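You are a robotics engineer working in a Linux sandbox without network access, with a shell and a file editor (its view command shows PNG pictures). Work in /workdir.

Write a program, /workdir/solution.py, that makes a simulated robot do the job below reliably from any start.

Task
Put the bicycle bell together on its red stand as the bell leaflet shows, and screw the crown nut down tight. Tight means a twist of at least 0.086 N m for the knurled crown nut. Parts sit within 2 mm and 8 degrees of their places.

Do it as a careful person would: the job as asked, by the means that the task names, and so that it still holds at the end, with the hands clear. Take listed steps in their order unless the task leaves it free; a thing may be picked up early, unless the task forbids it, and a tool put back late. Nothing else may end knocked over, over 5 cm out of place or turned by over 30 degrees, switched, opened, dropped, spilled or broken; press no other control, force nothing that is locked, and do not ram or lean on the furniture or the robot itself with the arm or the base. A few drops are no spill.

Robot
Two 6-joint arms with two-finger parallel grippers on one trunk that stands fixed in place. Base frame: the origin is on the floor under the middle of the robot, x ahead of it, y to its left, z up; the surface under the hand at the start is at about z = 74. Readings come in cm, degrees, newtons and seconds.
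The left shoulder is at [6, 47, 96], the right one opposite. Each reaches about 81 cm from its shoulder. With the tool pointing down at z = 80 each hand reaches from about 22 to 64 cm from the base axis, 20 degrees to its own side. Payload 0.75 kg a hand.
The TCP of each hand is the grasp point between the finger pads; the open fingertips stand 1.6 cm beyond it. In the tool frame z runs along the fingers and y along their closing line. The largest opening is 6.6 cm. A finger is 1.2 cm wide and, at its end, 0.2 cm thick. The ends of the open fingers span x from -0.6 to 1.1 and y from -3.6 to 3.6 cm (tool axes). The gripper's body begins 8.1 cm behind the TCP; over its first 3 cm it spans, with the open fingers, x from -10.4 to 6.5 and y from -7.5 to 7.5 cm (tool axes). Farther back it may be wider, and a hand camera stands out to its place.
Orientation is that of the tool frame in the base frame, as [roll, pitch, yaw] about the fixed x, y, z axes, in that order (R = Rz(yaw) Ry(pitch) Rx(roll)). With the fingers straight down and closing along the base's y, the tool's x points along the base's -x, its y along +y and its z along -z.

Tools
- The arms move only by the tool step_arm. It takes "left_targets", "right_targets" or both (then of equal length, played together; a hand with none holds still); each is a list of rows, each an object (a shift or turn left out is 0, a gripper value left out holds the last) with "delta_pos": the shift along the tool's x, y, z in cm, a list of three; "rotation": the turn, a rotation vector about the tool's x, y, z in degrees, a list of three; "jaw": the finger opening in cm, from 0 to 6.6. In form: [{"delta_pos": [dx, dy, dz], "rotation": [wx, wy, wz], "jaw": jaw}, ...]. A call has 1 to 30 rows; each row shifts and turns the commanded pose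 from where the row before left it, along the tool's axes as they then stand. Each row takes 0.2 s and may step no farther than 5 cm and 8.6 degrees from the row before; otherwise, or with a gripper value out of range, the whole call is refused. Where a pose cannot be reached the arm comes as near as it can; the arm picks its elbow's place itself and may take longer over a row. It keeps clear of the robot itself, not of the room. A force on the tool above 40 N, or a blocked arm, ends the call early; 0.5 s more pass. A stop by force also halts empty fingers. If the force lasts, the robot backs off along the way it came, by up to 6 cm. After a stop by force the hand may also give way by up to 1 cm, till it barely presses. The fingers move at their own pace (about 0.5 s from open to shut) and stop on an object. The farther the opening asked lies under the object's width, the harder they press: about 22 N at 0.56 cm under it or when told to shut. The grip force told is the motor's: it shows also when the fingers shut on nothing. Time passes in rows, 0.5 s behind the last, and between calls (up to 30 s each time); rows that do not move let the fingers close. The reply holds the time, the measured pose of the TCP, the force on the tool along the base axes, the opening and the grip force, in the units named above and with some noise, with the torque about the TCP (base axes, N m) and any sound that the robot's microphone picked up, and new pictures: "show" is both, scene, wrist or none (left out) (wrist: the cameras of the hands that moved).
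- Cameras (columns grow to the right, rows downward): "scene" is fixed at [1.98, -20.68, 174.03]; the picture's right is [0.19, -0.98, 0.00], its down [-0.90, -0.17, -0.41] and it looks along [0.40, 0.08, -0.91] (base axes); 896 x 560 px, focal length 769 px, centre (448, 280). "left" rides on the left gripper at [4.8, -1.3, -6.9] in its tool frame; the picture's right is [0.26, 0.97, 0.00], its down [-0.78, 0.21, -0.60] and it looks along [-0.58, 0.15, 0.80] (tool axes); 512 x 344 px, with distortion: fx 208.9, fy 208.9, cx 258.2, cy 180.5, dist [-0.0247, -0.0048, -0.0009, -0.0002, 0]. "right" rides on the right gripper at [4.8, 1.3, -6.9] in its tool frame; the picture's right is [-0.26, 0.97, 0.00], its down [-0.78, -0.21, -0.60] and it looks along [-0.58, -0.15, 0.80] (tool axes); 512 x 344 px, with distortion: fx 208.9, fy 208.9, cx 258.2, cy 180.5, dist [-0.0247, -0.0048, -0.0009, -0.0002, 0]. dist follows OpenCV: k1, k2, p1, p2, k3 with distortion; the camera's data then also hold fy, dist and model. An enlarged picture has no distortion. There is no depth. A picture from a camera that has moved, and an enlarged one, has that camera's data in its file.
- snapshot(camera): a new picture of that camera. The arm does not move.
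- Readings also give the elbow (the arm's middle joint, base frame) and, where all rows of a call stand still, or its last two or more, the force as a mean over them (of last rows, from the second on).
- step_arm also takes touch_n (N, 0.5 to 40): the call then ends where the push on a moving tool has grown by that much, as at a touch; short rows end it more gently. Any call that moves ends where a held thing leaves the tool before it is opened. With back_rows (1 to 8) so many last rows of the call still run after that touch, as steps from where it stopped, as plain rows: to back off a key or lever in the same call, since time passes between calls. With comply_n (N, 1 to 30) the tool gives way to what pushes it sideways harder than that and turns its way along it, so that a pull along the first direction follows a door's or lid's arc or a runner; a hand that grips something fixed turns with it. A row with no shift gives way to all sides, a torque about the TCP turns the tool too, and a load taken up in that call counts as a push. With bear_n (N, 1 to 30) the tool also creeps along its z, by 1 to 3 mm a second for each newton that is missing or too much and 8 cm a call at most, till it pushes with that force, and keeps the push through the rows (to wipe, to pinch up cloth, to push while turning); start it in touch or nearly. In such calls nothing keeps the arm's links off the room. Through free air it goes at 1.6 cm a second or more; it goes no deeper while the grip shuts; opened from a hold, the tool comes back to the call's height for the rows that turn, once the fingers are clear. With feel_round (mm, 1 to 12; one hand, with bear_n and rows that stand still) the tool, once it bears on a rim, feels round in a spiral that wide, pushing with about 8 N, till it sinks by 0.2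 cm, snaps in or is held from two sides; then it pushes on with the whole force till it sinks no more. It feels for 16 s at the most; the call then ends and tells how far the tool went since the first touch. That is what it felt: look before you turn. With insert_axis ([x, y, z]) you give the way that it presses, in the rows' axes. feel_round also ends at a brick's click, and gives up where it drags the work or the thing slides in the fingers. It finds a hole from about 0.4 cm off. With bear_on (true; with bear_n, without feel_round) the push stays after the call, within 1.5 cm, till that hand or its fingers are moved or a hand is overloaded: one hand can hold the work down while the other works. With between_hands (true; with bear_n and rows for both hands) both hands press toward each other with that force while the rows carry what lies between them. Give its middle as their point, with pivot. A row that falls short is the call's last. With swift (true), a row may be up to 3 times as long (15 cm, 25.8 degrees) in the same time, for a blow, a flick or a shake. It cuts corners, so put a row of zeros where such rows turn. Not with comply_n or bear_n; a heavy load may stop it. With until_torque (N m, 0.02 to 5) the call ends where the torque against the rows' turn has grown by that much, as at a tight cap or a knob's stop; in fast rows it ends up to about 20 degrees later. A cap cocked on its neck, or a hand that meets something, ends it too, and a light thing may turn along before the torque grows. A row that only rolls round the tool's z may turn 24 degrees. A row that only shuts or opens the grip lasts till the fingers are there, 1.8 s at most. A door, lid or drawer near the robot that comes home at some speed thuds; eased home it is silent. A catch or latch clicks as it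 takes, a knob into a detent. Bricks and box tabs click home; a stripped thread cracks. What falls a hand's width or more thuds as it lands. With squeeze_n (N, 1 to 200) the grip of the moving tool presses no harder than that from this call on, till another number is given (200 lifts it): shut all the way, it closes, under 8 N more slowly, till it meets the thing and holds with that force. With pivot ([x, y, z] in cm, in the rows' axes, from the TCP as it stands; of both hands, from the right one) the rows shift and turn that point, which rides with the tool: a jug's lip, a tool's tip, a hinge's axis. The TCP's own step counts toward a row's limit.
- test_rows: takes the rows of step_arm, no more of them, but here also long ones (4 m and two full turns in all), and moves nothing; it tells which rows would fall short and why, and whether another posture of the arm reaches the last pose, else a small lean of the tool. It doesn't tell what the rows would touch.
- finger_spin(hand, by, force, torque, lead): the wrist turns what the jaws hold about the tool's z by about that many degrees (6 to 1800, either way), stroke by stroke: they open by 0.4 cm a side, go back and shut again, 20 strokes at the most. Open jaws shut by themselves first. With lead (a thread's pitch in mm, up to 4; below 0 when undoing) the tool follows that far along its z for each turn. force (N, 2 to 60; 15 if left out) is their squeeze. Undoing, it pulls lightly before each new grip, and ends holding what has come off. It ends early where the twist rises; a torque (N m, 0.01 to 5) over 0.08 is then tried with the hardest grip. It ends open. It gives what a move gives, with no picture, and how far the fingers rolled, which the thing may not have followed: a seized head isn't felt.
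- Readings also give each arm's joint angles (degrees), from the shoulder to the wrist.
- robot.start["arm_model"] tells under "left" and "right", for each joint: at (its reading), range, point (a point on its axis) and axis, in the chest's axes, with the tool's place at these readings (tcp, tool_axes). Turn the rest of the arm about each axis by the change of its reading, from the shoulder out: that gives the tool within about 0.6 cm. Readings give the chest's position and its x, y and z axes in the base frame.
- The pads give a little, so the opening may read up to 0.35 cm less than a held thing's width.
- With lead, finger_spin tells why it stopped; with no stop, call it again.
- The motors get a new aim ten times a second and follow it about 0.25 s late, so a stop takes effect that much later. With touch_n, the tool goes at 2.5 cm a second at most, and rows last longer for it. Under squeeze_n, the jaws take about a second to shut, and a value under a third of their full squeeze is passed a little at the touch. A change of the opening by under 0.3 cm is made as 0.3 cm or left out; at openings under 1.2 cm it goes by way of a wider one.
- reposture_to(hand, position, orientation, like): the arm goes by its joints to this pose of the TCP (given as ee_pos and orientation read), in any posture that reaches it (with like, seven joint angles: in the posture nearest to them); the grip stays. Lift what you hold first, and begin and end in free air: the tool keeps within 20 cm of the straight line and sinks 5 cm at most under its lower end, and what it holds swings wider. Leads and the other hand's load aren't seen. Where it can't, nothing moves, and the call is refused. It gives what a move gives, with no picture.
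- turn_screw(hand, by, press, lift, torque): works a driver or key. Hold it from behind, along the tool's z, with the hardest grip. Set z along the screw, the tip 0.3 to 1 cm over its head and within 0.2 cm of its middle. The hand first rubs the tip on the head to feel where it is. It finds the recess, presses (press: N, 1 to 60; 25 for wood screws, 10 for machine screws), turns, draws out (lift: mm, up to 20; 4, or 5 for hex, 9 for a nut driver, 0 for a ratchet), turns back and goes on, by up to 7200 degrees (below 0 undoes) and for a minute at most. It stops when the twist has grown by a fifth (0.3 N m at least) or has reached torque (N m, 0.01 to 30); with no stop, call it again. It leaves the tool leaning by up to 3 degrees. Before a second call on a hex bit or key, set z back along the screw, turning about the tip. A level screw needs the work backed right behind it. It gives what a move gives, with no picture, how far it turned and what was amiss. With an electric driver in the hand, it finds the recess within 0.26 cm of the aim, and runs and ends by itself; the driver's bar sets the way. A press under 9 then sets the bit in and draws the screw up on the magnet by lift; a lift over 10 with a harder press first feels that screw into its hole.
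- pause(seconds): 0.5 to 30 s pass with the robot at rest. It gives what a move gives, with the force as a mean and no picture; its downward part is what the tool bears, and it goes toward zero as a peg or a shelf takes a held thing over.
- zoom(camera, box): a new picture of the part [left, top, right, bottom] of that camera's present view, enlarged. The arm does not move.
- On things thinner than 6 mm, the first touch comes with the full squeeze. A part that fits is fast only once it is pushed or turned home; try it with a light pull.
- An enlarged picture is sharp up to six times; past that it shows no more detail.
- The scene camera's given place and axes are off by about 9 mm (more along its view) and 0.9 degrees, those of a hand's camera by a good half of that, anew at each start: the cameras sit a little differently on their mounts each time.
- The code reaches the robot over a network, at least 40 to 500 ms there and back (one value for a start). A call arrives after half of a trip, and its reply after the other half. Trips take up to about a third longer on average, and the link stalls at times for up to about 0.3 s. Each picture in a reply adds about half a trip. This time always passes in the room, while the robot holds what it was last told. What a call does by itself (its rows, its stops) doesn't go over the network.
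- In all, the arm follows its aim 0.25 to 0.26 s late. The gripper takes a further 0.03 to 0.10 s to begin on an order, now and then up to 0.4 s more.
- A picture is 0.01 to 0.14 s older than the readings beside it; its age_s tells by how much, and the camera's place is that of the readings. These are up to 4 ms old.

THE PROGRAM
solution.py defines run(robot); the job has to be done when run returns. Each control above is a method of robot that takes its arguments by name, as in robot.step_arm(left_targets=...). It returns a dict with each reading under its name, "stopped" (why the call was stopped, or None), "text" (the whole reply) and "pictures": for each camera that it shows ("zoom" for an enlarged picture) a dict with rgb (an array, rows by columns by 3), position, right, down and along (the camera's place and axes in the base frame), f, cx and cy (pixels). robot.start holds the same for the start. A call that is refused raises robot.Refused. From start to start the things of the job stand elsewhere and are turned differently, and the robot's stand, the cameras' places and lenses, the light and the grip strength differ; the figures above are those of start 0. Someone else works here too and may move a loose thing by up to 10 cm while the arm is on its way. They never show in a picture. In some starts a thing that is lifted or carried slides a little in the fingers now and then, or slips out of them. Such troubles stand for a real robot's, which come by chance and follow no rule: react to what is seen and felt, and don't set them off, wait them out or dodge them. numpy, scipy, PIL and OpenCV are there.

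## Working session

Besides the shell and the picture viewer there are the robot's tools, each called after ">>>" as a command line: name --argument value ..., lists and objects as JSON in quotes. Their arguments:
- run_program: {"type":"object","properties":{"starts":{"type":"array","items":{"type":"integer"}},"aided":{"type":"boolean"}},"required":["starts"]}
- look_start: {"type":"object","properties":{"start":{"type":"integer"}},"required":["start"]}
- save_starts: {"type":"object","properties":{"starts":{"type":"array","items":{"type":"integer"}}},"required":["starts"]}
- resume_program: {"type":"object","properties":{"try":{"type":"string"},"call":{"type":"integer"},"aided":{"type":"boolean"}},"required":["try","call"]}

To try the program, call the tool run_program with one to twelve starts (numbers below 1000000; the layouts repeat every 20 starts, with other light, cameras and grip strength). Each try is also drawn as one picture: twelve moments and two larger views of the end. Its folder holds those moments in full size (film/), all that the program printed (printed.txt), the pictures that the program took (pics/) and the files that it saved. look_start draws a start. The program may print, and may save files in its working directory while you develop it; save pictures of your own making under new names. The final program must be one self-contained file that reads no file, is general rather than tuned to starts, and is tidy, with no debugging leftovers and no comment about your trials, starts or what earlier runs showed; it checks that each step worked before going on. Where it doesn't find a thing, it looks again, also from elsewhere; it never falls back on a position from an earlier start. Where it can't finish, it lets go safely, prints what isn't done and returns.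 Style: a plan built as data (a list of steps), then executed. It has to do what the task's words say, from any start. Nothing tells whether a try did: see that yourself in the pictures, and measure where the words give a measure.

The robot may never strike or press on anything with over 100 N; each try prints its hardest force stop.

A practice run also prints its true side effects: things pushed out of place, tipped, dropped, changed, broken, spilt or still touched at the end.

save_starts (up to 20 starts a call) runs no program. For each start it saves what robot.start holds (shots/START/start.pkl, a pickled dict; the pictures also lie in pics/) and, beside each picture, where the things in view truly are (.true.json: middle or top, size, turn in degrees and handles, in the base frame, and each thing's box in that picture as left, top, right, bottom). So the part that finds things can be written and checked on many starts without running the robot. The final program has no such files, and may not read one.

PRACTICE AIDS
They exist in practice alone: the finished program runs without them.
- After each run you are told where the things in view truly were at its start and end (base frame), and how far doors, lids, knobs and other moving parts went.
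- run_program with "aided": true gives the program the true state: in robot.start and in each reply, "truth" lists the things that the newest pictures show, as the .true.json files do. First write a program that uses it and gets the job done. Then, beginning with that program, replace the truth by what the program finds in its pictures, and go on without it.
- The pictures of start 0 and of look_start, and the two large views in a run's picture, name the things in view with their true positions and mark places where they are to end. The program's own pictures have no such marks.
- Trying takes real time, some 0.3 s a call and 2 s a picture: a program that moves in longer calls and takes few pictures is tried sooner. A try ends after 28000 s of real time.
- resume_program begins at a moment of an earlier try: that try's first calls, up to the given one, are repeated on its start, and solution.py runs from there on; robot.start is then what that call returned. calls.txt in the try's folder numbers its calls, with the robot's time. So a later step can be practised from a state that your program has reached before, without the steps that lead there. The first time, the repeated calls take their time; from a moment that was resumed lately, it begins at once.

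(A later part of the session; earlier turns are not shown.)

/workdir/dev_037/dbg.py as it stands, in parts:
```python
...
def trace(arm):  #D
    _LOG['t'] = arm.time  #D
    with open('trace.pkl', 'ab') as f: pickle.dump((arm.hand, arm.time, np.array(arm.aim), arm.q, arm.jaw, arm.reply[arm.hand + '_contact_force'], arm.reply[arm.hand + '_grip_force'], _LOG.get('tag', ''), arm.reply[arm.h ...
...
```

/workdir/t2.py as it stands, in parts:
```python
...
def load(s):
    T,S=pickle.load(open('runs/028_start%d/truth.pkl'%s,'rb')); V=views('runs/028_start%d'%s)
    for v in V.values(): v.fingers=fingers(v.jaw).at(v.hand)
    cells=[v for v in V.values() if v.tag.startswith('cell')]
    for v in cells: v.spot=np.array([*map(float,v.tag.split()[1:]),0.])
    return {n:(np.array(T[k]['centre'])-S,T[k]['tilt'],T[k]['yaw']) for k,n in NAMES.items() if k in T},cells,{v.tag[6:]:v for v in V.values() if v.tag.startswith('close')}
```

```bash
cd /workdir && sed -n '/## step 3/,$p' runs/037_start614/log.txt | cut -c1-230 | head -120
```

```text
[201 8] ## step 3 calls None
[324 12] leads dome 0.62 [  6.2 -25.4   0. ] 0.49 [ -4.2 -29.   -0.9] 0.43 [-10.9   5.7   0. ] 0.42 [ -3.9 -27.3  -0.9] 0.37 [-8.1  6.4  0. ]
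[343 17] EXAMINE dome merits [0.566 0.586] score 0.533 [  6.069 -25.323   1.1  ] tilt 0 yaw -97 low 0.00 sights 0.52 | 16.5 t0 z0.00, 16.3 t0 z0.00, 16.2 t0 z0.00, 16.1 t0 z0.00, 16.1 t0 z0.00,
[343 17]       truth chrome dome [  6.  -25.3   1.1] yaw -135.000 tilt 0
[343 25] leads lever 0.59 [-9.6  5.4  0. ] 0.36 [-8.   6.4  0. ] 0.34 [ 8.5 26.   0. ] 0.33 [ 2.3 26.6 -0.9] 0.30 [-10.6   4.2   0. ]
[372 30] EXAMINE lever merits [0.555 0.566] score 0.479 [-9.498  5.424  0.75 ] tilt 0 yaw 30 low 0.00 sights 0.60 | 16.5 t0 z0.00, 16.4 t0 z0.00, 16.3 t0 z0.00, 16.3 t0 z0.00, 16.2 t0 z0.00,
[372 30]       truth thumb lever [-9.1  5.2  0.7] yaw 77.000 tilt 0
[372 33] leads nut 0.59 [13.9 -3.  -0.9] 0.47 [-11.3   3.8   0. ] 0.38 [14.  -3.5 -0.9] 0.35 [-11.3   3.8   0. ] 0.30 [ -3.5 -28.2  -0.9]
[395 39] EXAMINE nut merits [0.445 0.489] score 0.517 [13.747 -3.005 -0.065] tilt 89 yaw -178 low -0.87 sights 0.52 | 12.3 t89 z-0.87, 12.3 t88 z-0.88, 12.3 t89 z-0.87, 12.3 t89 z-0.87, 12.2 t89 z-0.87,
[395 39]       truth knurled crown nut [13.7 -3.  -0.1] yaw -85.000 tilt 90
[395 43] leads spring 0.65 [ -3.3 -28.2  -0.9] 0.65 [ -3.3 -28.2  -0.9] 0.47 [-11.    3.8   0. ] 0.45 [ -7.4 -20.1   0. ] 0.40 [ -9.1 -10.6   0. ]
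[421 46] EXAMINE spring merits [0.593 0.576] score 0.353 [ -3.219 -28.261  -0.621] tilt 0 yaw 83 low -0.90 sights 0.54 | 9.1 t0 z-0.90, 9.1 t0 z-0.90, 9.0 t0 z-0.90, 9.0 t0 z-0.90, 8.2 t13 z-0.87,
[421 46]       truth return spring [ -3.3 -28.2  -0.6] yaw -97.000 tilt 0
[421 46] ## step 4 calls None
[421 46] ===== lever
[421 46] way lever seat 1.253 right tilt 0 [-1.7 -0.8]
[441 47] pick lever right q [  61.   37.   87.   -8.   48. -139.] w 0.980 tool z [ 0.208 -0.    -0.978] y [-0. -1.  0.]
[441 47] look lever 0.43/0.43 n139 [-0.036 -0.037  0.001  0.019  0.074  0.383]
[447 47] look lever 0.43/0.43 n180 [-0.011 -0.024  0.003 -0.004 -0.026 -0.003]
[457 47]    settled 4 slides left 3 aims 1 s 8 [ 0.029 -0.005 -0.036 -0.275 -0.051 -0.146]
[461 47] gripped lever 0.930 10.500 [-0.175 -0.034  0.084  0.15  -0.369  0.049]
[466 47] held lever 0.20/0.22 n91 [-0.027 -0.017 -0.009 -0.327 -0.061  3.376] jaw 0.930
[466 47] SETBACK fit the lever the lever has shifted in the fingers
[473 47] ===== lever
[473 47] way lever rest 0.648 right tilt 0 [-10.825   4.726]
[498 47]    settled 4 slides left 1 aims 1 s 8 [ 0.02  -0.033  0.013 -0.202  0.179 -0.045]
[500 47] released 1.540 [-0.044 -0.099 -0.204 -0.261  0.117  0.015]
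[515 51] EXAMINE lever merits [0.501 0.381] score 0.513 [-10.972   4.034   0.75 ] tilt 0 yaw -122 low 0.00 sights 0.51 | 16.6 t0 z0.00, 16.6 t0 z0.00, 16.6 t0 z0.00, 16.5 t0 z0.00, 16.4 t0 z0.00,
[515 51]       truth thumb lever [-11.3   4.1   0.7] yaw -76.000 tilt 0
[515 51] way lever seat 0.931 right tilt 0 [-1.7 -0.8]
[527 51] pick lever right q [61. 46. 70.  2. 84.  8.] w 0.980 tool z [ 0.309 -0.    -0.951] y [-0. -1.  0.]
[527 51] look lever 0.50/0.52 n150 [ 0.033 -0.015 -0.013  0.111  0.024  0.065]
[533 52] look lever 0.42/0.42 n197 [0.036 0.009 0.013 0.016 0.045 0.053]
[545 52]    settled 5 slides left 3 aims 1 s 10 [ 0.002 -0.015  0.045 -0.148  0.004  0.001]
[549 52] gripped lever 0.910 14.300 [ 0.011  0.01   0.151  0.     0.028 -0.006]
[554 52] held lever 0.20/0.25 n108 d0.07 [-0.019  0.004  0.003 -0.499 -0.988  3.158] jaw 0.910
[554 52] SETBACK fit the lever the lever has shifted in the fingers
[562 52] ===== lever
[562 52] way lever rest 0.551 right tilt 0 [-11.036   4.746]
[581 52]    settled 5 slides left 1 aims 1 s 10 [-0.023  0.019 -0.021 -0.075  0.106 -0.129]
[583 52] released 1.620 [-0.103 -0.173 -0.389 -0.52   0.274 -0.018]
[599 56] EXAMINE lever merits [0.526 0.476] score 0.513 [-10.937   4.003   0.75 ] tilt 0 yaw -106 low 0.00 sights 0.52 | 16.8 t0 z0.00, 16.8 t0 z0.00, 16.8 t0 z0.00, 16.7 t0 z0.00, 16.6 t0 z0.00,
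[599 56]       truth thumb lever [-11.3   3.9   0.7] yaw -60.000 tilt 0
[599 56] way lever seat 0.932 right tilt 0 [-1.7 -0.8]
[611 56] pick lever right q [62. 46. 71. -3. 84. -6.] w 0.980 tool z [ 0.309 -0.    -0.951] y [-0. -1.  0.]
[611 56] look lever 0.52/0.50 n148 [-0.012 -0.004 -0.007  0.118  0.042 -0.012]
[616 56] look lever 0.43/0.43 n191 [ 0.025 -0.009  0.004 -0.004  0.047  0.026]
[626 56]    settled 4 slides left 3 aims 1 s 8 [ 0.005  0.002  0.03   0.098  0.154 -0.174]
[630 56] gripped lever 0.910 14.100 [-0.01   0.061  0.055 -0.008  0.133 -0.041]
[635 56] held lever 0.22/0.27 n121 d0.07 [-0.025 -0.003 -0.013 -0.701  0.267  1.359] jaw 0.910
[635 56] SETBACK fit the lever the lever has shifted in the fingers
[643 56] ===== lever
[643 56] way lever rest 0.446 right tilt 0 [-10.772   4.711]
[664 56]    settled 6 slides left 2 aims 1 s 12 [-0.012  0.    -0.058  0.068  0.147 -0.279]
[666 56] released 1.620 [ 0.049 -0.033 -0.027 -0.075 -0.103  0.058]
[682 61] EXAMINE lever merits [0.55  0.511] score 0.528 [-10.955   3.967   0.75 ] tilt 0 yaw -126 low 0.00 sights 0.51 | 17.2 t0 z0.00, 17.1 t0 z0.00, 17.0 t0 z0.00, 17.0 t0 z0.00, 16.8 t0 z0.00,
[682 61]       truth thumb lever [-11.3   4.1   0.7] yaw -80.000 tilt 0
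[682 61] way lever seat 0.932 right tilt 0 [-1.7 -0.8]
[695 61] pick lever right q [60. 46. 71.  3. 84. 11.] w 0.980 tool z [ 0.309 -0.    -0.951] y [-0. -1.  0.]
[695 61] look lever 0.49/0.49 n143 [ 0.016  0.022 -0.007  0.107 -0.027  0.216]
[701 61] look lever 0.39/0.40 n186 [-0.009 -0.003 -0.004  0.035  0.011 -0.001]
[711 61]    settled 4 slides left 3 aims 1 s 8 [ 0.011 -0.03   0.02  -0.062  0.061  0.15 ]
[714 61] gripped lever 0.940 10.700 [ 0.02   0.045  0.081 -0.117  0.113 -0.077]
[719 62] held lever 0.21/0.26 n107 d0.10 [-0.007  0.005  0.019 -0.391  0.585  2.863] jaw 0.940
[719 62] SETBACK fit the lever the lever has shifted in the fingers
[727 62] ===== lever
[727 62] way lever rest 0.580 right tilt 0 [-10.817   4.724]
[749 62]    settled 7 slides left 2 aims 2 s 13 [ 0.003  0.014 -0.048  0.322 -0.171  0.105]
[751 62] released 1.540 [ 0.033  0.017 -0.05   0.119 -0.084 -0.006]
[767 66] EXAMINE lever merits [0.451 0.391] score 0.539 [-10.976   3.941   0.75 ] tilt 0 yaw -123 low 0.00 sights 0.51 | 17.3 t0 z0.00, 17.3 t0 z0.00, 17.3 t0 z0.00, 17.2 t0 z0.00, 17.1 t0 z0.00,
[767 66]       truth thumb lever [-11.4   4.    0.7] yaw -77.000 tilt 0
[767 66] way lever seat 0.931 right tilt 0 [-1.7 -0.8]
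[779 67] pick lever right q [61. 46. 70.  2. 84.  8.] w 0.980 tool z [ 0.309 -0.    -0.951] y [-0. -1.  0.]
[779 67] look lever 0.54/0.56 n149 [ 0.003  0.021 -0.012  0.143 -0.02   0.175]
[785 67] look lever 0.40/0.40 n190 [ 0.014 -0.012 -0.001  0.003  0.034 -0.006]
[793 67]    settled 3 slides left 3 aims 1 s 5 [-0.025 -0.03   0.038 -0.038  0.123  0.042]
[797 67] gripped lever 0.940 9.900 [-0.002 -0.002  0.057  0.006  0.057  0.001]
[802 67] held lever 0.20/0.27 n106 d0.11 [ 0.003 -0.015  0.011 -0.422  0.815  2.268] jaw 0.940
[802 67] SETBACK fit the lever the lever has shifted in the fingers
[810 67] ===== lever
[810 67] way lever rest 0.536 right tilt 0 [-11.061   4.744]
[827 67]    settled 4 slides left 2 aims 1 s 7 [ 0.013  0.032 -0.055  0.312 -0.273 -0.07 ]
[829 67] released 1.540 [-0.023  0.042 -0.07   0.149 -0.04   0.024]
[844 71] EXAMINE lever merits [0.544 0.512] score 0.519 [-10.965   3.95    0.75 ] tilt 0 yaw -104 low 0.00 sights 0.51 | 16.5 t0 z0.00, 16.5 t0 z0.00, 16.4 t0 z0.00, 16.4 t0 z0.00, 16.4 t0 z0.00,
[844 71]       truth thumb lever [-11.3   3.9   0.7] yaw -58.000 tilt 0
[844 71] way lever seat 0.933 right tilt 0 [-1.7 -0.8]
[856 71] pick lever right q [63. 46. 71. -4. 83. -7.] w 0.980 tool z [ 0.309 -0.    -0.951] y [-0. -1.  0.]
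[856 72] look lever 0.50/0.50 n145 [-0.007 -0.001 -0.009  0.061  0.05   0.121]
[862 72] look lever 0.39/0.39 n209 [0.04  0.007 0.01  0.001 0.052 0.021]
[866 72]    settled 1 slides left 3 aims 0 s 2 [ 0.011 -0.016  0.038 -0.066  0.011  0.021]
[870 72] gripped lever 0.910 13.800 [ 0.099 -0.029  0.048  0.073  0.141 -0.015]
[876 72] held lever 0.21/0.25 n108 [ 0.034  0.002  0.006 -0.625 -0.038  1.073] jaw 0.910
[876 72] SETBACK fit the lever the lever has shifted in the fingers
[883 72] ===== lever
[883 72] way lever rest 0.536 right tilt 0 [-10.983   4.746]
[900 72]    settled 4 slides left 2 aims 1 s 7 [ 0.015  0.003 -0.059  0.122 -0.088 -0.092]
[902 72] released 1.620 [-0.012 -0.035 -0.029 -0.108  0.049 -0.004]
[918 79] EXAMINE lever merits [0.476 0.424] score 0.495 [-10.985   3.924   0.75 ] tilt 0 yaw -110 low 0.00 sights 0.51 | 15.9 t0 z0.00, 15.9 t0 z0.00, 15.9 t0 z0.00, 15.8 t0 z0.00, 15.7 t0 z0.00,
[918 79]       truth thumb lever [-11.4   3.9   0.7] yaw -64.000 tilt 0
[918 79] way lever seat 0.931 right tilt 0 [-1.7 -0.8]
[932 79] pick lever right q [62. 46. 71. -2. 84. -3.] w 0.980 tool z [ 0.309 -0.    -0.951] y [-0. -1.  0.]
[932 80] look lever 0.52/0.53 n144 [ 0.003 -0.002 -0.01   0.073  0.045  0.062]
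[938 80] look lever 0.42/0.42 n187 [ 0.005 -0.006 -0.003  0.005  0.04  -0.002]
[950 80]    settled 5 slides left 3 aims 1 s 10 [-0.025  0.008  0.027 -0.175  0.152 -0.05 ]
[954 80] gripped lever 0.940 8.600 [ 0.03  -0.034  0.14   0.043  0.141 -0.004]
[959 80] held lever 0.19/0.24 n108 d0.06 [ 0.017 -0.019 -0.013 -0.608 -0.016  0.363] jaw 0.940
[959 80] SETBACK fit the lever the lever has shifted in the fingers
[967 80] ===== lever
[967 80] way lever rest 0.437 right tilt 0 [-10.824   4.725]
[988 80]    settled 7 slides left 2 aims 3 s 12 [-0.    -0.011 -0.043 -0.054 -0.143 -0.011]
[990 80] released 1.540 [-0.044  0.079 -0.029  0.121  0.135 -0.085]
[1006 88] EXAMINE lever merits [0.469 0.371] score 0.522 [-10.953   3.998   0.75 ] tilt 0 yaw -122 low 0.00 sights 0.51 | 16.8 t0 z0.00, 16.8 t0 z0.00, 16.7 t0 z0.00, 16.5 t0 z0.00, 16.5 t0 z0.00,
[1006 88]       truth thumb lever [-11.3   4.    0.7] yaw -76.000 tilt 0
[1006 88] way lever seat 0.931 right tilt 0 [-1.7 -0.8]
[1022 88] pick lever right q [61. 47. 70.  2. 85.  8.] w 0.980 tool z [ 0.309 -0.    -0.951] y [-0. -1.  0.]
[1022 89] look lever 0.54/0.58 n145 [ 0.032  0.012 -0.018  0.09  -0.026  0.21 ]
[1028 89] look lever 0.36/0.36 n203 [ 0.009 -0.023 -0.002  0.024  0.037 -0.03 ]
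[1038 89]    settled 4 slides left 3 aims 1 s 8 [-0.045  0.038  0.031  0.044  0.136 -0.055]
[1042 89] gripped lever 0.940 9.200 [ 0.015 -0.029  0.039  0.021  0.131 -0.087]
[1047 89] held lever 0.23/0.27 n112 [ 0.001  0.026  0.037  0.544 -1.468  4.005] jaw 0.940
```

```bash
cd /workdir && export OMP_NUM_THREADS=1 OPENBLAS_NUM_THREADS=1; python3 sh.py 037_start614 $(python3 sidx.py 037_start614 440 560) 3 520; tail -30 runs/037_start614/log.txt | cut -c1-200; cat sh.py sidx.py raw.py t0.py
```

```text
79
[1006 88] EXAMINE lever merits [0.469 0.371] score 0.522 [-10.953   3.998   0.75 ] tilt 0 yaw -122 low 0.00 sights 0.51 | 16.8 t0 z0.00, 16.8 t0 z0.00, 16.7 t0 z0.00, 16.5 t0 z0.00, 16.5 t0 z0.00,
[1006 88]       truth thumb lever [-11.3   4.    0.7] yaw -76.000 tilt 0
[1006 88] way lever seat 0.931 right tilt 0 [-1.7 -0.8]
[1022 88] pick lever right q [61. 47. 70.  2. 85.  8.] w 0.980 tool z [ 0.309 -0.    -0.951] y [-0. -1.  0.]
[1022 89] look lever 0.54/0.58 n145 [ 0.032  0.012 -0.018  0.09  -0.026  0.21 ]
[1028 89] look lever 0.36/0.36 n203 [ 0.009 -0.023 -0.002  0.024  0.037 -0.03 ]
[1038 89]    settled 4 slides left 3 aims 1 s 8 [-0.045  0.038  0.031  0.044  0.136 -0.055]
[1042 89] gripped lever 0.940 9.200 [ 0.015 -0.029  0.039  0.021  0.131 -0.087]
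[1047 89] held lever 0.23/0.27 n112 [ 0.001  0.026  0.037  0.544 -1.468  4.005] jaw 0.940
[1047 89] SETBACK fit the lever the lever has shifted in the fingers
[1055 89] ===== lever
[1055 89] way lever rest 0.672 right tilt 0 [-10.852   4.732]
[1087 90]    settled 11 slides left 1 aims 3 s 23 [-0.014 -0.083  0.08  -0.162  0.168 -0.202]
[1090 90] released 1.540 [ 0.027  0.001 -0.005  0.034 -0.009 -0.023]
[1105 97] EXAMINE lever merits [0.549 0.476] score 0.506 [-10.926   3.97    0.75 ] tilt 0 yaw -120 low 0.00 sights 0.51 | 16.9 t0 z0.00, 16.9 t0 z0.00, 16.8 t0 z0.00, 16.7 t0 z0.00, 16.5 t0 z0.00,
[1105 97]       truth thumb lever [-11.3   4.    0.7] yaw -74.000 tilt 0
[1105 97] way lever seat 0.931 right tilt 0 [-1.7 -0.8]
[1121 97] pick lever right q [61. 46. 70.  1. 84.  6.] w 0.980 tool z [ 0.309 -0.    -0.951] y [-0. -1.  0.]
[1121 98] look lever 0.51/0.55 n155 [ 0.019 -0.02  -0.018  0.113 -0.017  0.089]
[1127 98] look lever 0.39/0.39 n204 [-0.     0.03   0.003 -0.013  0.049  0.052]
[1149 98]    settled 10 slides left 3 aims 2 s 20 [ 0.063 -0.005 -0.014 -0.134 -0.101 -0.04 ]
[1153 98] gripped lever 0.910 14.600 [ 0.053  0.063  0.018 -0.128  0.278  0.049]
[1158 98] held lever 0.22/0.29 n100 [-0.063  0.07   0.278  5.494 -3.448  5.439] jaw 0.910
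[1158 98] way lever seat 0.414 right tilt 0 [-1.7 -0.8]
[1167 102] drift 0.25/0.15 n451 [-0.004  0.037 -0.014  0.036  0.095  0.032]
[1167 105] drift 0.22/0.20 n186 [-0.05   0.006 -0.034  0.024  0.023  0.006]
[1167 105] SETBACK fit the lever the stand is not where it was
[1167 105] way lever rest 0.550 right tilt 0 [-10.979   4.746]
[1188 105]    settled 1 slides left 1 aims 0 s 2 [ 0.004 -0.036  0.045 -0.121  0.033 -0.078]
[1190 105] released 1.620 [-0.06  -0.095 -0.212 -0.241  0.122  0.007]
# sheet of a run's s###.jpg overlays: sh.py run first last [cols] [scale]
import sys,cv2,numpy as np,glob
run=sys.argv[1]; F=sorted(glob.glob('runs/%s/s[0-9][0-9][0-9].jpg'%run))
idx=[]
for a in sys.argv[2].split(','):
    if '-' in a[1:]: i,j=a.split('-'); idx+=range(int(i),int(j)+1)
    else: idx.append(int(a))
cols=int(sys.argv[3]) if len(sys.argv)>3 else 4; w=int(sys.argv[4]) if len(sys.argv)>4 else 480
ims=[]
for i in idx:
    if i>len(F): break
    im=cv2.imread(F[i-1 if i>0 else i]); im=(255*(im/255.)**.75).astype(np.uint8); im=cv2.resize(im,(w,w*346//512),interpolation=cv2.INTER_AREA)
    cv2.putText(im,'s%d'%i,(4,im.shape[0]-6),0,.5,(255,255,0),1,cv2.LINE_AA); ims.append(im)
ims+=[np.zeros_like(ims[0])]*(-len(ims)%cols)
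cv2.imwrite('pics/a.png',np.vstack([np.hstack(ims[i:i+cols]) for i in range(0,len(ims),cols)])); print(len(F))
# index of the overlay pictures by time: sidx.py run t0 t1 -> numbers
import sys,re
run,t0,t1=sys.argv[1],int(sys.argv[2]),int(sys.argv[3])
import pickle,glob,os
n=0;out=[]
for l in open('runs/%s/log.txt'%run):
    m=re.match(r'\[(\d+) \d+\] +(\S+)',l)
    if not m: continue
    t,k=int(m[1]),m[2]
    c={'look':1,'held':1,'drift':1,'EXAMINE':2}.get(k,0)
    out+= [t]*c
F=len(glob.glob('runs/%s/s[0-9][0-9][0-9].jpg'%run)); off=F-len(out)
print(','.join(str(i+1+off) for i,t in enumerate(out) if t0<=t<=t1))
# raw views by time: raw.py run t0 t1 [cols] [w]
import sys,pickle,cv2,numpy as np
run,t0,t1=sys.argv[1],float(sys.argv[2]),float(sys.argv[3]); cols=int(sys.argv[4]) if len(sys.argv)>4 else 3; w=int(sys.argv[5]) if len(sys.argv)>5 else 512
f=open('runs/%s/views.pkl'%run,'rb'); ims=[]
while True:
    try: d=pickle.load(f)
    except EOFError: break
    if t0<=d['t']<=t1:
        im=cv2.imdecode(d['png'],1)[:,:,::-1]; im=(255*(im/255.)**.75).astype(np.uint8); im=cv2.resize(im,(w,w*346//512),interpolation=cv2.INTER_CUBIC)
        cv2.putText(im,'%d t%d'%(d['n'],d['t']),(4,im.shape[0]-6),0,.5,(255,255,0),1,cv2.LINE_AA); ims.append(im)
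ims+=[np.zeros_like(ims[0])]*(-len(ims)%cols)
cv2.imwrite('pics/b.png',np.vstack([np.hstack(ims[i:i+cols]) for i in range(0,len(ims),cols)]))
import os,sys; sys.path.insert(0,'/workdir')
from m import *
os.makedirs('/tmp/w',exist_ok=True)
for f in ('dbg','arm','kit','find','room','cal','bench','job'): exec(open('/workdir/dev/%s.py'%f).read())
def note(*a): print(*['%.3f'%x if isinstance(x,float) else x for x in a])
def show(*a): pass
P=make_parts()
def inhand(v):
    w=View(v.d,inverse(v.hand)@v.camera); w.n=v.n; w.jaw=v.jaw; return w
LOG=_LOG
import tools; tools._LOG=_LOG
```

View /workdir/pics/a.png

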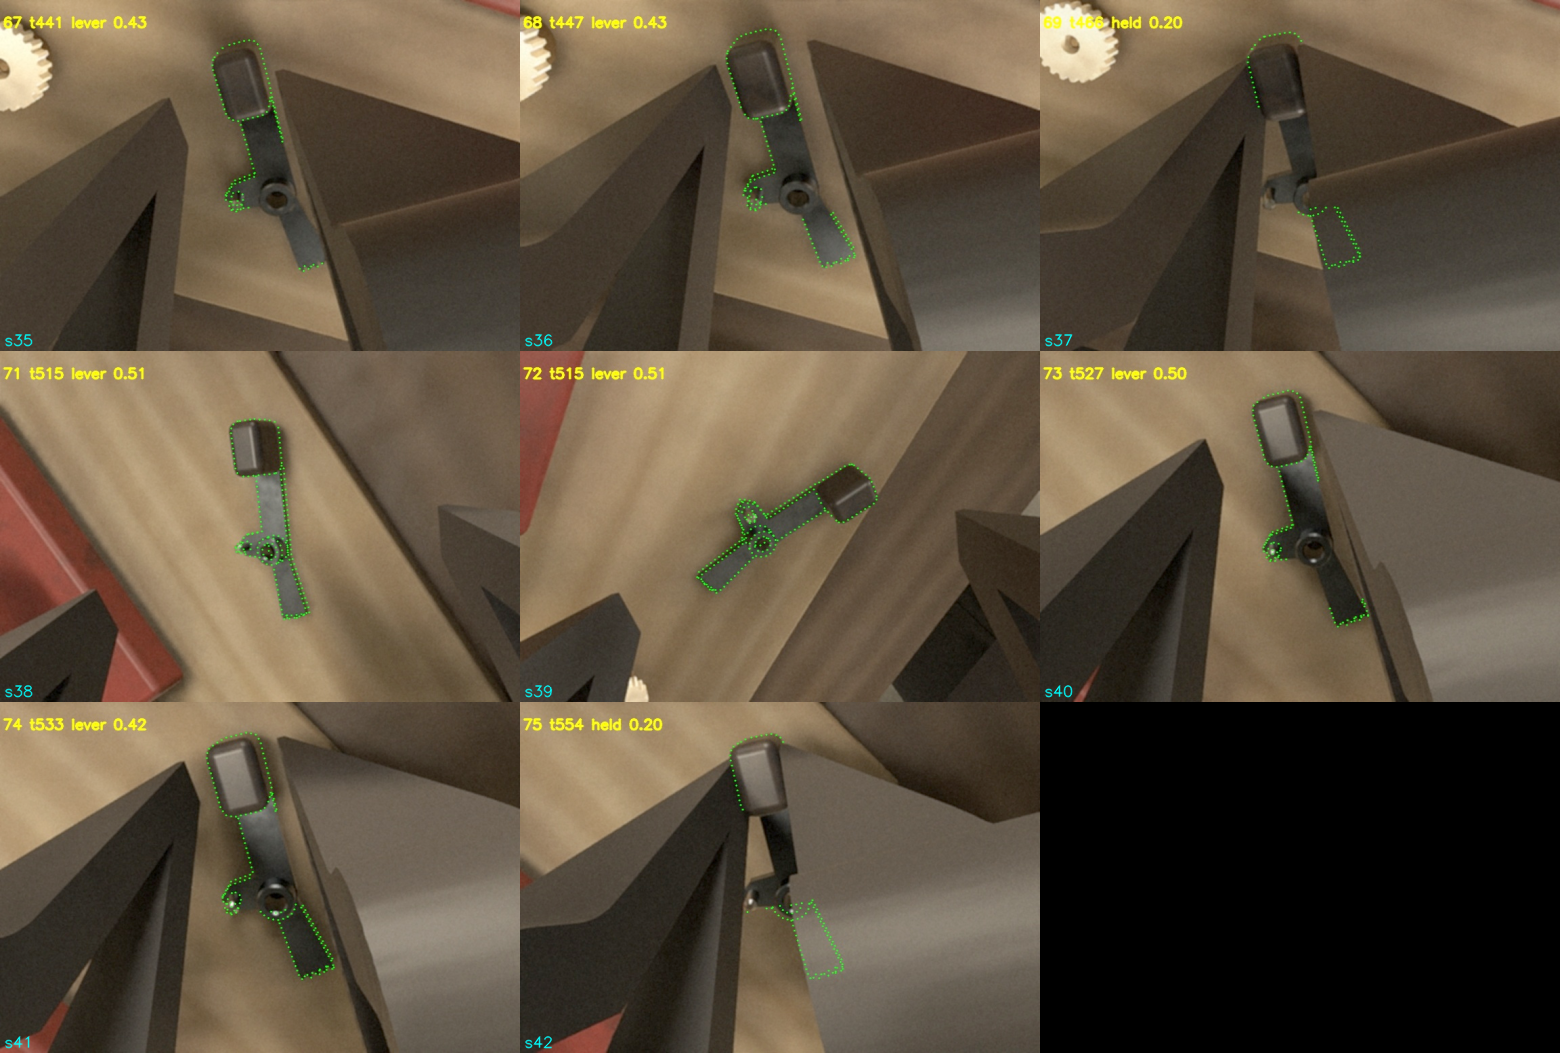

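```bash
cd /workdir && export OMP_NUM_THREADS=1 OPENBLAS_NUM_THREADS=1; grep -n "EXAMINE spring\|leads spring" runs/037_start609/log.txt | head -3 | cut -c1-230;  sed -n '/## step 5/,$p' runs/037_start609/log.txt | cut -c1-230 | head -120
```

```text
40:[346 39] leads spring 0.55 [-15.   -2.7  -0.9] 0.51 [ -7.7 -20.2   0. ] 0.45 [ -8.4 -20.5   0. ] 0.45 [ -7.6 -19.6   0. ] 0.45 [-14.4  -3.7  -0.9]
41:[372 42] EXAMINE spring merits [0.536 0.462] score 0.295 [-14.808  -2.629  -0.509] tilt 104 yaw 100 low -0.85 sights 0.45 | 5.9 t104 z-0.85, 5.8 t59 z-0.90, 5.3 t124 z-0.90, 4.4 t123 z-0.90, 4.3 t150 z-0.90,
79:[551 52] EXAMINE spring merits [0.425 0.438] score 0.234 [-14.5    -3.236  -0.014] tilt 106 yaw 66 low -0.84 sights 0.52 | 4.5 t106 z-0.84, 3.6 t105 z-0.42, 3.6 t75 z-0.89, 3.6 t101 z-0.60, 3.3 t78 z-0.87,
[510 47] ## step 5 calls None
[510 47] ===== spring
[510 47] way spring seat 25.000
[510 49] way spring rest 14.115 right tilt 78 [-11.273   6.005]
[523 49] pick spring right q [  57.   38.   86.   11.   62. -131.] w 2.700 tool z [-0.    -0.995  0.105] y [-1.  0.  0.]
[523 49] look spring 0.26/0.27 n154 [ 0.048  0.075  0.009  1.06  -4.185 -0.312]
[529 49] look spring 0.24/0.25 n178 [-0.027 -0.02   0.012 -0.018  0.15   0.25 ]
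[529 49] SETBACK fit the spring the spring is not where it was expected
[536 49] ===== spring
[551 52] EXAMINE spring merits [0.425 0.438] score 0.234 [-14.5    -3.236  -0.014] tilt 106 yaw 66 low -0.84 sights 0.52 | 4.5 t106 z-0.84, 3.6 t105 z-0.42, 3.6 t75 z-0.89, 3.6 t101 z-0.60, 3.3 t78 z-0.87,
[551 52]       truth return spring [-14.8  -2.6  -0.6] yaw 100.000 tilt 106
[571 53] leads spring 0.65 [-14.9  -2.5  -0.9] 0.46 [-10.9 -14.2   0. ] 0.42 [-14.  -7.   0.] 0.36 [-14.    7.4   0. ] 0.35 [-3.7  6.8  0. ]
[585 56] EXAMINE spring merits [0.498 0.47 ] score 0.381 [-14.864  -2.606  -0.55 ] tilt 108 yaw 101 low -0.90 sights 0.54 | 6.6 t108 z-0.90, 6.3 t109 z-0.90, 3.4 t119 z-0.90, 3.4 t59 z-0.85, 3.4 t112 z-0.90,
[585 56]       truth return spring [-14.8  -2.6  -0.6] yaw 100.000 tilt 106
[585 56] way spring seat 25.000
[585 57] way spring rest 14.469 right tilt 78 [-11.202   3.816]
[595 57] pick spring right q [  55.   40.   83.   14.   65. -134.] w 2.700 tool z [-0.    -0.995  0.105] y [-1.  0.  0.]
[595 58] look spring 0.25/0.26 n146 [ 0.018  0.045 -0.008 -0.394  2.398 -0.213]
[595 58] SETBACK fit the spring the spring is not where it was expected
[602 58] ===== spring
[616 61] EXAMINE spring merits [0.489 0.481] score 0.409 [-14.836  -2.566  -0.548] tilt 101 yaw 101 low -0.90 sights 0.50 | 5.9 t101 z-0.90, 5.6 t97 z-0.85, 3.8 t81 z-0.90, 3.4 t86 z-0.90, 1.8 t89 z-0.90,
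[616 61]       truth return spring [-14.8  -2.6  -0.6] yaw 100.000 tilt 106
[616 61] way spring seat 25.000
[616 63] way spring rest 14.007 right tilt 90 [-11.244   1.865]
[627 63] pick spring right q [  58.   37.   89.    9.   58. -129.] w 2.700 tool z [-0.    -0.995  0.105] y [-1.  0.  0.]
[627 63] look spring 0.22/0.29 n152 [  0.534   0.062  -0.135  -1.477  10.415 -10.471]
[627 63] SETBACK fit the spring the spring has moved
[635 63] ===== spring
[635 63] way spring seat 25.000
[635 63] way spring rest 25.000
[635 63] SETBACK fit the spring there is no way to move the spring
[642 63] ===== spring
[657 66] EXAMINE spring merits [0.46  0.423] score 0.323 [-14.838  -2.572  -0.526] tilt 106 yaw 103 low -0.90 sights 0.53 | 5.2 t106 z-0.90, 3.6 t71 z-0.90, 3.3 t73 z-0.90, 3.1 t79 z-0.90, 2.8 t103 z-0.90,
[657 66]       truth return spring [-14.8  -2.6  -0.6] yaw 100.000 tilt 106
[657 66] way spring seat 25.000
[657 68] way spring rest 14.615 right tilt 78 [-11.226   3.847]
[668 68] pick spring right q [  55.   38.   87.   14.   62. -134.] w 2.700 tool z [-0.    -0.995  0.105] y [-1.  0.  0.]
[668 68] look spring 0.26/0.27 n146 [ 0.003 -0.007 -0.024 -1.314  3.811 -0.506]
[674 69] look spring 0.26/0.24 n179 [-0.018 -0.014  0.032 -0.207 -0.818 -0.12 ]
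[683 69]    settled 4 slides left 3 aims 1 s 7 [ 0.016 -0.034  0.028 -0.132  0.21   0.124]
[687 69] gripped spring 2.600 8.300 [-0.032  0.063  0.139 -0.157 -0.17  -0.08 ]
[692 69] SETBACK fit the spring stopped in row 5 (right hand): the held thing left the tool; the commanded pose is now the measured one
[694 69] DROPPED [-14.709  -2.493  -0.9  ]
[700 69] ===== spring
[715 72] EXAMINE spring merits [0.429 0.473] score 0.209 [-15.495  -2.141  -0.35 ] tilt 77 yaw 92 low -0.83 sights 0.53 | 3.2 t77 z-0.83, 2.8 t111 z-0.83, 2.8 t78 z-0.81, 2.3 t109 z-0.90, 1.8 t104 z-0.73,
[715 72]       truth return spring [-15.1  -2.1  -0.6] yaw 96.000 tilt 106
[735 73] leads spring 0.61 [-15.3  -2.1  -0.9] 0.42 [-10.8 -14.2   0. ] 0.41 [-10.7 -14.2   0. ] 0.37 [-14.1   5.4  -0.9] 0.37 [-5.1  4.8  0. ]
[752 76] EXAMINE spring merits [0.495 0.423] score 0.304 [-15.141  -2.101  -0.531] tilt 101 yaw 96 low -0.88 sights 0.45 | 5.3 t101 z-0.88, 5.1 t75 z-0.85, 4.6 t110 z-0.87, 3.3 t116 z-0.90, 2.9 t46 z-0.61,
[752 76]       truth return spring [-15.1  -2.1  -0.6] yaw 96.000 tilt 106
[752 76] way spring seat 25.000
[752 78] way spring rest 11.553 right tilt 42 [-11.089  -5.836]
[762 78] pick spring right q [  54.   44.   78.   18.   72. -132.] w 2.700 tool z [-0.    -0.995 -0.105] y [-1.  0.  0.]
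[762 78] look spring 0.25/0.24 n160 [ 0.06  -0.003  0.01   0.39  -0.437 -0.452]
[762 78] SETBACK fit the spring the spring is not where it was expected
[769 78] ===== spring
[783 81] EXAMINE spring merits [0.456 0.415] score 0.396 [-15.142  -2.101  -0.541] tilt 99 yaw 96 low -0.90 sights 0.50 | 6.5 t99 z-0.90, 4.1 t79 z-0.80, 3.8 t97 z-0.90, 3.4 t96 z-0.90, 3.4 t97 z-0.44,
[783 81]       truth return spring [-15.1  -2.1  -0.6] yaw 96.000 tilt 106
[783 81] way spring seat 25.000
[783 82] way spring rest 11.043 right tilt 42 [-11.098  -1.841]
[793 82] pick spring right q [  54.   42.   80.   17.   69. -131.] w 2.700 tool z [-0.    -0.995 -0.105] y [-1.  0.  0.]
[793 82] look spring 0.22/0.24 n158 [ 0.008 -0.029  0.007  0.998  1.451  1.602]
[793 82] SETBACK fit the spring the spring is not where it was expected
[801 82] ===== spring
[815 85] EXAMINE spring merits [0.452 0.431] score 0.378 [-15.147  -2.148  -0.478] tilt 98 yaw 100 low -0.90 sights 0.50 | 6.6 t98 z-0.90, 5.4 t80 z-0.90, 4.5 t81 z-0.62, 4.4 t99 z-0.87, 4.0 t98 z-0.87,
[815 85]       truth return spring [-15.1  -2.1  -0.6] yaw 96.000 tilt 106
[815 85] way spring seat 25.000
[815 87] way spring rest 12.157 right tilt 42 [-11.084  -5.833]
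[825 87] pick spring right q [  53.   39.   85.   20.   63. -134.] w 2.700 tool z [-0.    -0.995 -0.105] y [-1.  0.  0.]
[825 87] look spring 0.24/0.24 n160 [ 0.067  0.046 -0.045 -1.688  0.534 -1.37 ]
[825 87] SETBACK fit the spring the spring is not where it was expected
[832 87] ===== spring
[846 90] EXAMINE spring merits [0.462 0.461] score 0.335 [-15.139  -2.171  -0.391] tilt 97 yaw 84 low -0.90 sights 0.52 | 4.1 t97 z-0.90, 3.9 t100 z-0.68, 3.6 t78 z-0.61, 3.5 t87 z-0.90, 3.3 t74 z-0.90,
[846 90]       truth return spring [-15.1  -2.1  -0.6] yaw 96.000 tilt 106
[846 90] way spring seat 25.000
[846 91] way spring rest 12.084 left tilt 42 [-10.895   4.155]
[869 92] pick spring left q [-63.  51.  62. -14.  59. -61.] w 2.700 tool z [-0. -1.  0.] y [ 1. -0.  0.]
[869 92] look spring 0.27/0.27 n157 [-0.001  0.01  -0.054  1.374  0.583 -1.657]
[875 92] look spring 0.25/0.26 n183 [ 0.008  0.02  -0.011  0.386 -0.369 -0.282]
[878 92]    settled 1 slides left 3 aims 0 s 2 [ 0.032  0.03   0.022 -0.13   0.015  0.171]
[882 92] gripped spring 2.580 8.100 [ 0.012  0.073  0.013 -0.054  0.025 -0.003]
[887 92] SETBACK fit the spring stopped in row 7 (left hand): the held thing left the tool; the commanded pose is now the measured one
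[887 92] way spring rest 11.117 left tilt 42 [-10.969   4.184]
[908 93]    settled 2 slides left 0 aims 0 s 4 [ 0.133  0.02   0.016 -0.047 -0.223  0.378]
[910 93] released 3.100 [-0.096  0.04  -0.006 -0.154  0.093  0.066]
```

```bash
cd /workdir && export OMP_NUM_THREADS=1 OPENBLAS_NUM_THREADS=1; python3 sh.py 037_start609 $(python3 sidx.py 037_start609 510 680) 4 400; python3 raw.py 037_start609 660 720 3 512
```

```text
74
```

View /workdir/pics/a.png

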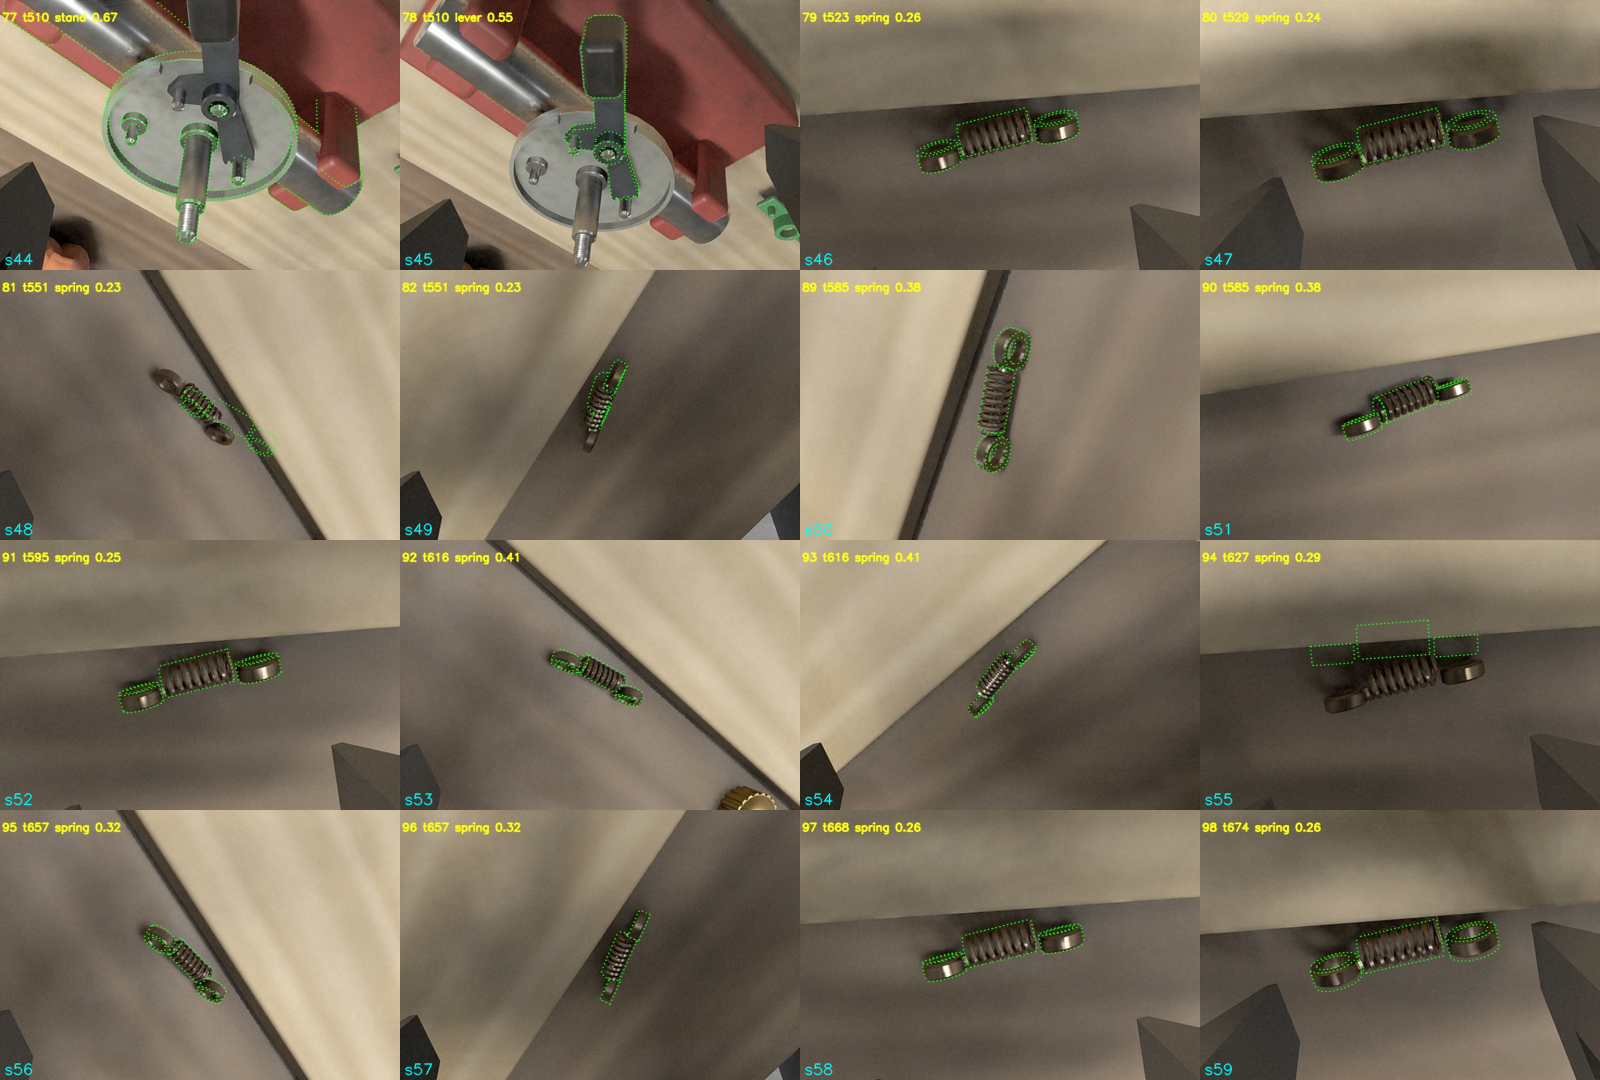

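```bash
cd /workdir && export OMP_NUM_THREADS=1 OPENBLAS_NUM_THREADS=1; cat > /tmp/tr.py <<'E'
import pickle,sys,numpy as np
np.set_printoptions(precision=2,suppress=True,linewidth=200)
f=open('runs/%s/trace.pkl'%sys.argv[1],'rb')
while True:
    try: r=pickle.load(f)
    except EOFError: break
    if float(sys.argv[2])<=r[1]<=float(sys.argv[3]): print(r[0],r[1],r[3],'jaw',r[4],r[5],r[6])
E
python3 /tmp/tr.py 037_start609 683 700; python3 /tmp/tr.py 037_start609 878 928; tail -5 runs/037_start609/log.txt; python3 raw.py 037_start609 865 930 3 512
```

```text
right 683.5 [  54.68   43.55   83.35   15.71   62.42 -134.71] jaw 3.6 [3.0, 4.6, -4.8] 0.0
right 685.8 [  54.66   43.48   83.39   15.83   62.19 -134.76] jaw 2.66 [2.1, 3.3, -0.5] 7.6
right 687.5 [  54.68   43.39   83.35   15.71   62.35 -134.6 ] jaw 2.6 [-0.5, 0.2, 0.1] 8.3
right 690.2 [  54.62   42.58   83.19   15.5    63.33 -134.41] jaw 0.0 [-4.0, -6.0, -0.4] 4.9
right 691.1 [  54.63   42.57   83.17   15.5    63.22 -134.41] jaw 0.0 [3.8, 3.9, -0.4] 4.5
right 692.4 [  54.63   42.57   83.19   15.5    63.23 -134.41] jaw 0.0 [2.7, 3.0, -0.3] 4.6
right 694.1 [  54.65   42.56   83.21   15.49   63.2  -134.4 ] jaw 0.0 [2.6, 3.1, -1.2] 4.8
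right 695.6 [  54.66   42.52   83.29   15.49   63.01 -134.4 ] jaw 0.8 [4.0, 5.9, -1.2] 0.2
right 698.5 [  54.46   39.09   82.76   15.19   66.19 -133.87] jaw 0.8 [6.4, 7.7, -5.4] 0.0
right 699.5 [  54.49   39.06   82.76   15.14   66.2  -133.85] jaw 0.8 [1.9, 2.5, -0.6] 0.0
left 878.9 [-62.9   57.    56.52 -12.9   60.9  -59.65] jaw 3.3 [-6.5, 13.5, 2.7] 0.1
left 880.9 [-62.9   57.05  56.39 -12.89  60.97 -59.62] jaw 2.58 [-5.1, 11.0, 4.6] 8.7
left 882.6 [-62.92  57.09  56.29 -12.89  60.98 -59.69] jaw 2.58 [-4.6, 9.0, 4.1] 8.1
left 885.3 [-63.06  55.66  55.91 -12.52  62.72 -60.25] jaw 0.0 [-2.7, 4.2, 0.2] 0.1
left 886.2 [-63.06  55.64  55.91 -12.48  62.88 -60.22] jaw 0.0 [-1.3, 0.6, -1.0] 0.1
left 887.4 [-63.06  55.62  55.9  -12.49  62.88 -60.23] jaw 0.0 [-0.9, 0.3, -0.1] 0.0
left 894.5 [-51.69  34.77  90.06 -55.23  45.8   57.8 ] jaw 0.0 [7.7, -10.2, -4.6] 0.0
left 898.5 [-47.01  40.05 101.63 -86.61  33.4  126.38] jaw 0.0 [-5.9, 5.9, 3.7] 0.0
left 899.4 [-47.01  40.04 101.59 -86.42  33.4  126.19] jaw 0.0 [-0.8, 0.8, -1.1] 0.0
left 900.6 [-47.02  40.04 101.57 -86.41  33.38 126.21] jaw 0.0 [-1.0, 0.4, -1.4] 0.1
left 903.0 [-46.95  41.6  101.29 -88.49  33.43 128.5 ] jaw 0.0 [-4.7, 5.7, 4.6] 0.1
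left 904.2 [-46.94  41.62 101.24 -88.51  33.44 128.5 ] jaw 0.0 [-5.0, 4.8, 5.7] 0.0
left 905.1 [-46.7   42.25 100.98 -88.71  33.44 128.99] jaw 0.0 [-6.3, 6.8, 5.4] 0.1
left 906.3 [-46.7   42.31 100.95 -89.42  33.12 129.59] jaw 0.0 [-0.9, 2.4, 3.4] 0.0
left 907.3 [-46.87  42.28 100.93 -88.24  33.69 128.48] jaw 0.0 [4.4, -5.5, -6.5] 0.1
left 908.5 [-46.9   42.24 100.97 -88.22  33.71 128.5 ] jaw 0.0 [4.8, -4.5, -6.1] 0.0
left 910.4 [-46.92  42.19 101.28 -88.8   33.78 129.01] jaw 3.1 [5.1, -5.8, -5.7] 0.1
left 912.9 [-47.15  39.42 101.68 -84.53  33.91 124.18] jaw 3.1 [5.2, -6.7, -7.3] 0.1
left 914.6 [-47.14  39.39 101.7  -84.52  34.01 124.18] jaw 3.1 [4.6, -5.4, -7.4] 0.0
left 917.5 [-47.22  35.35 102.07 -78.63  34.66 117.28] jaw 3.1 [6.4, -8.0, -6.5] 0.0
left 918.5 [-47.22  35.3  102.08 -78.44  34.7  117.18] jaw 3.1 [-0.3, 0.2, -1.1] 0.1
left 919.7 [-47.21  35.3  102.07 -78.42  34.72 117.2 ] jaw 3.1 [-0.1, -0.4, -0.2] 0.0
left 925.9 [  3.45 -19.64 112.06  -0.29  87.89   0.48] jaw 6.6 [9.0, 0.2, 2.2] 0.0
left 926.8 [  3.53 -19.68 112.11  -0.3   87.88   0.48] jaw 6.6 [0.0, -0.5, -0.9] 0.0
left 928.0 [  3.53 -19.68 112.09  -0.3   87.88   0.48] jaw 6.6 [-0.7, 1.2, -0.9] 0.0
[882 92] gripped spring 2.580 8.100 [ 0.012  0.073  0.013 -0.054  0.025 -0.003]
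[887 92] SETBACK fit the spring stopped in row 7 (left hand): the held thing left the tool; the commanded pose is now the measured one
[887 92] way spring rest 11.117 left tilt 42 [-10.969   4.184]
[908 93]    settled 2 slides left 0 aims 0 s 4 [ 0.133  0.02   0.016 -0.047 -0.223  0.378]
[910 93] released 3.100 [-0.096  0.04  -0.006 -0.154  0.093  0.066]
```

View /workdir/pics/b.png

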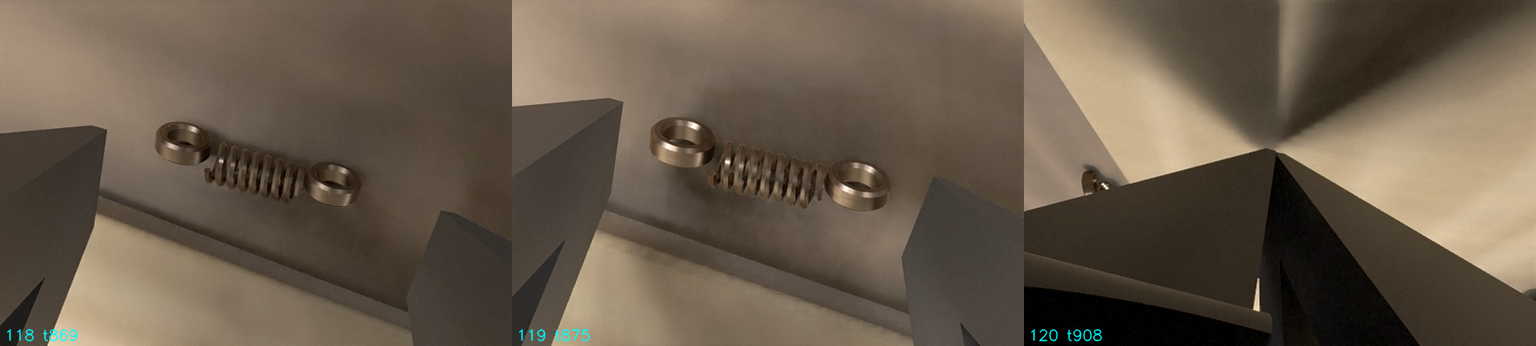

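```bash
cd /workdir && for d in runs/03[3-7]_*; do grep -A12 "pick spring.*w 2.700" $d/log.txt | grep "pick spring\|gripped\|SETBACK\|held spring" | cut -c1-170 | sed "s|^|${d#runs/} |"; done | grep -v start609 | head -70
```

```text
033_start409 [439 49] pick spring right q [  58.   36.   90.    7.   56. -127.] w 2.700 tool z [-0.    -0.995  0.105] y [-1.  0.  0.]
033_start409 [488 50] gripped spring 0.000 26.100 [ 0.001 -0.16   0.013  0.201  0.273 -0.145]
033_start409 [489 50] SETBACK fit the spring the fingers missed the spring
033_start409 [519 55] pick spring right q [57. 38. 86.  9. 60. 47.] w 2.700 tool z [-0.    -0.995  0.105] y [ 1. -0.  0.]
033_start409 [532 55] gripped spring 2.660 7.700 [ 0.058 -0.026  0.039  0.053  0.045 -0.021]
033_start409 [535 56] held spring 0.32/0.33 n181 [ 0.051  0.028  0.036  0.891 -0.442 -1.57 ] jaw 2.660
033_start409 [578 60] pick spring left q [-48.  42.  82. -34.  54. -80.] w 2.700 tool z [-0.    -0.995 -0.105] y [ 1. -0.  0.]
033_start409 [588 61] gripped spring 2.660 9.200 [ 0.066 -0.073 -0.112 -0.046  0.097  0.261]
033_start409 [591 61] held spring 0.29/0.35 n163 [-0.112  0.042  0.222 -2.348 -6.688 -0.881] jaw 2.660
033_start409 [649 69] pick spring right q [  62.   49.   64.   -4.   71. -103.] w 0.520 tool z [ 0.105 -0.104 -0.989] y [-0.    -0.995  0.105]
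033_start410 [651 59] pick spring right q [39. 30. 96. 46. 33. 91.] w 2.700 tool z [-0.    -0.995 -0.105] y [ 1. -0.  0.]
033_start410 [678 60] gripped spring 0.400 1.400 [-0.319  0.576 -0.092 -0.606 -0.213  0.229]
033_start410 [680 60] SETBACK fit the spring the fingers missed the spring
033_start410 [714 70] pick spring right q [31. 51. 62. 48. 80. 47.] w 0.520 tool z [ 0.     0.995 -0.105] y [0.    0.105 0.995]grep: runs/034_start0/log.txt: No such file or directory
```

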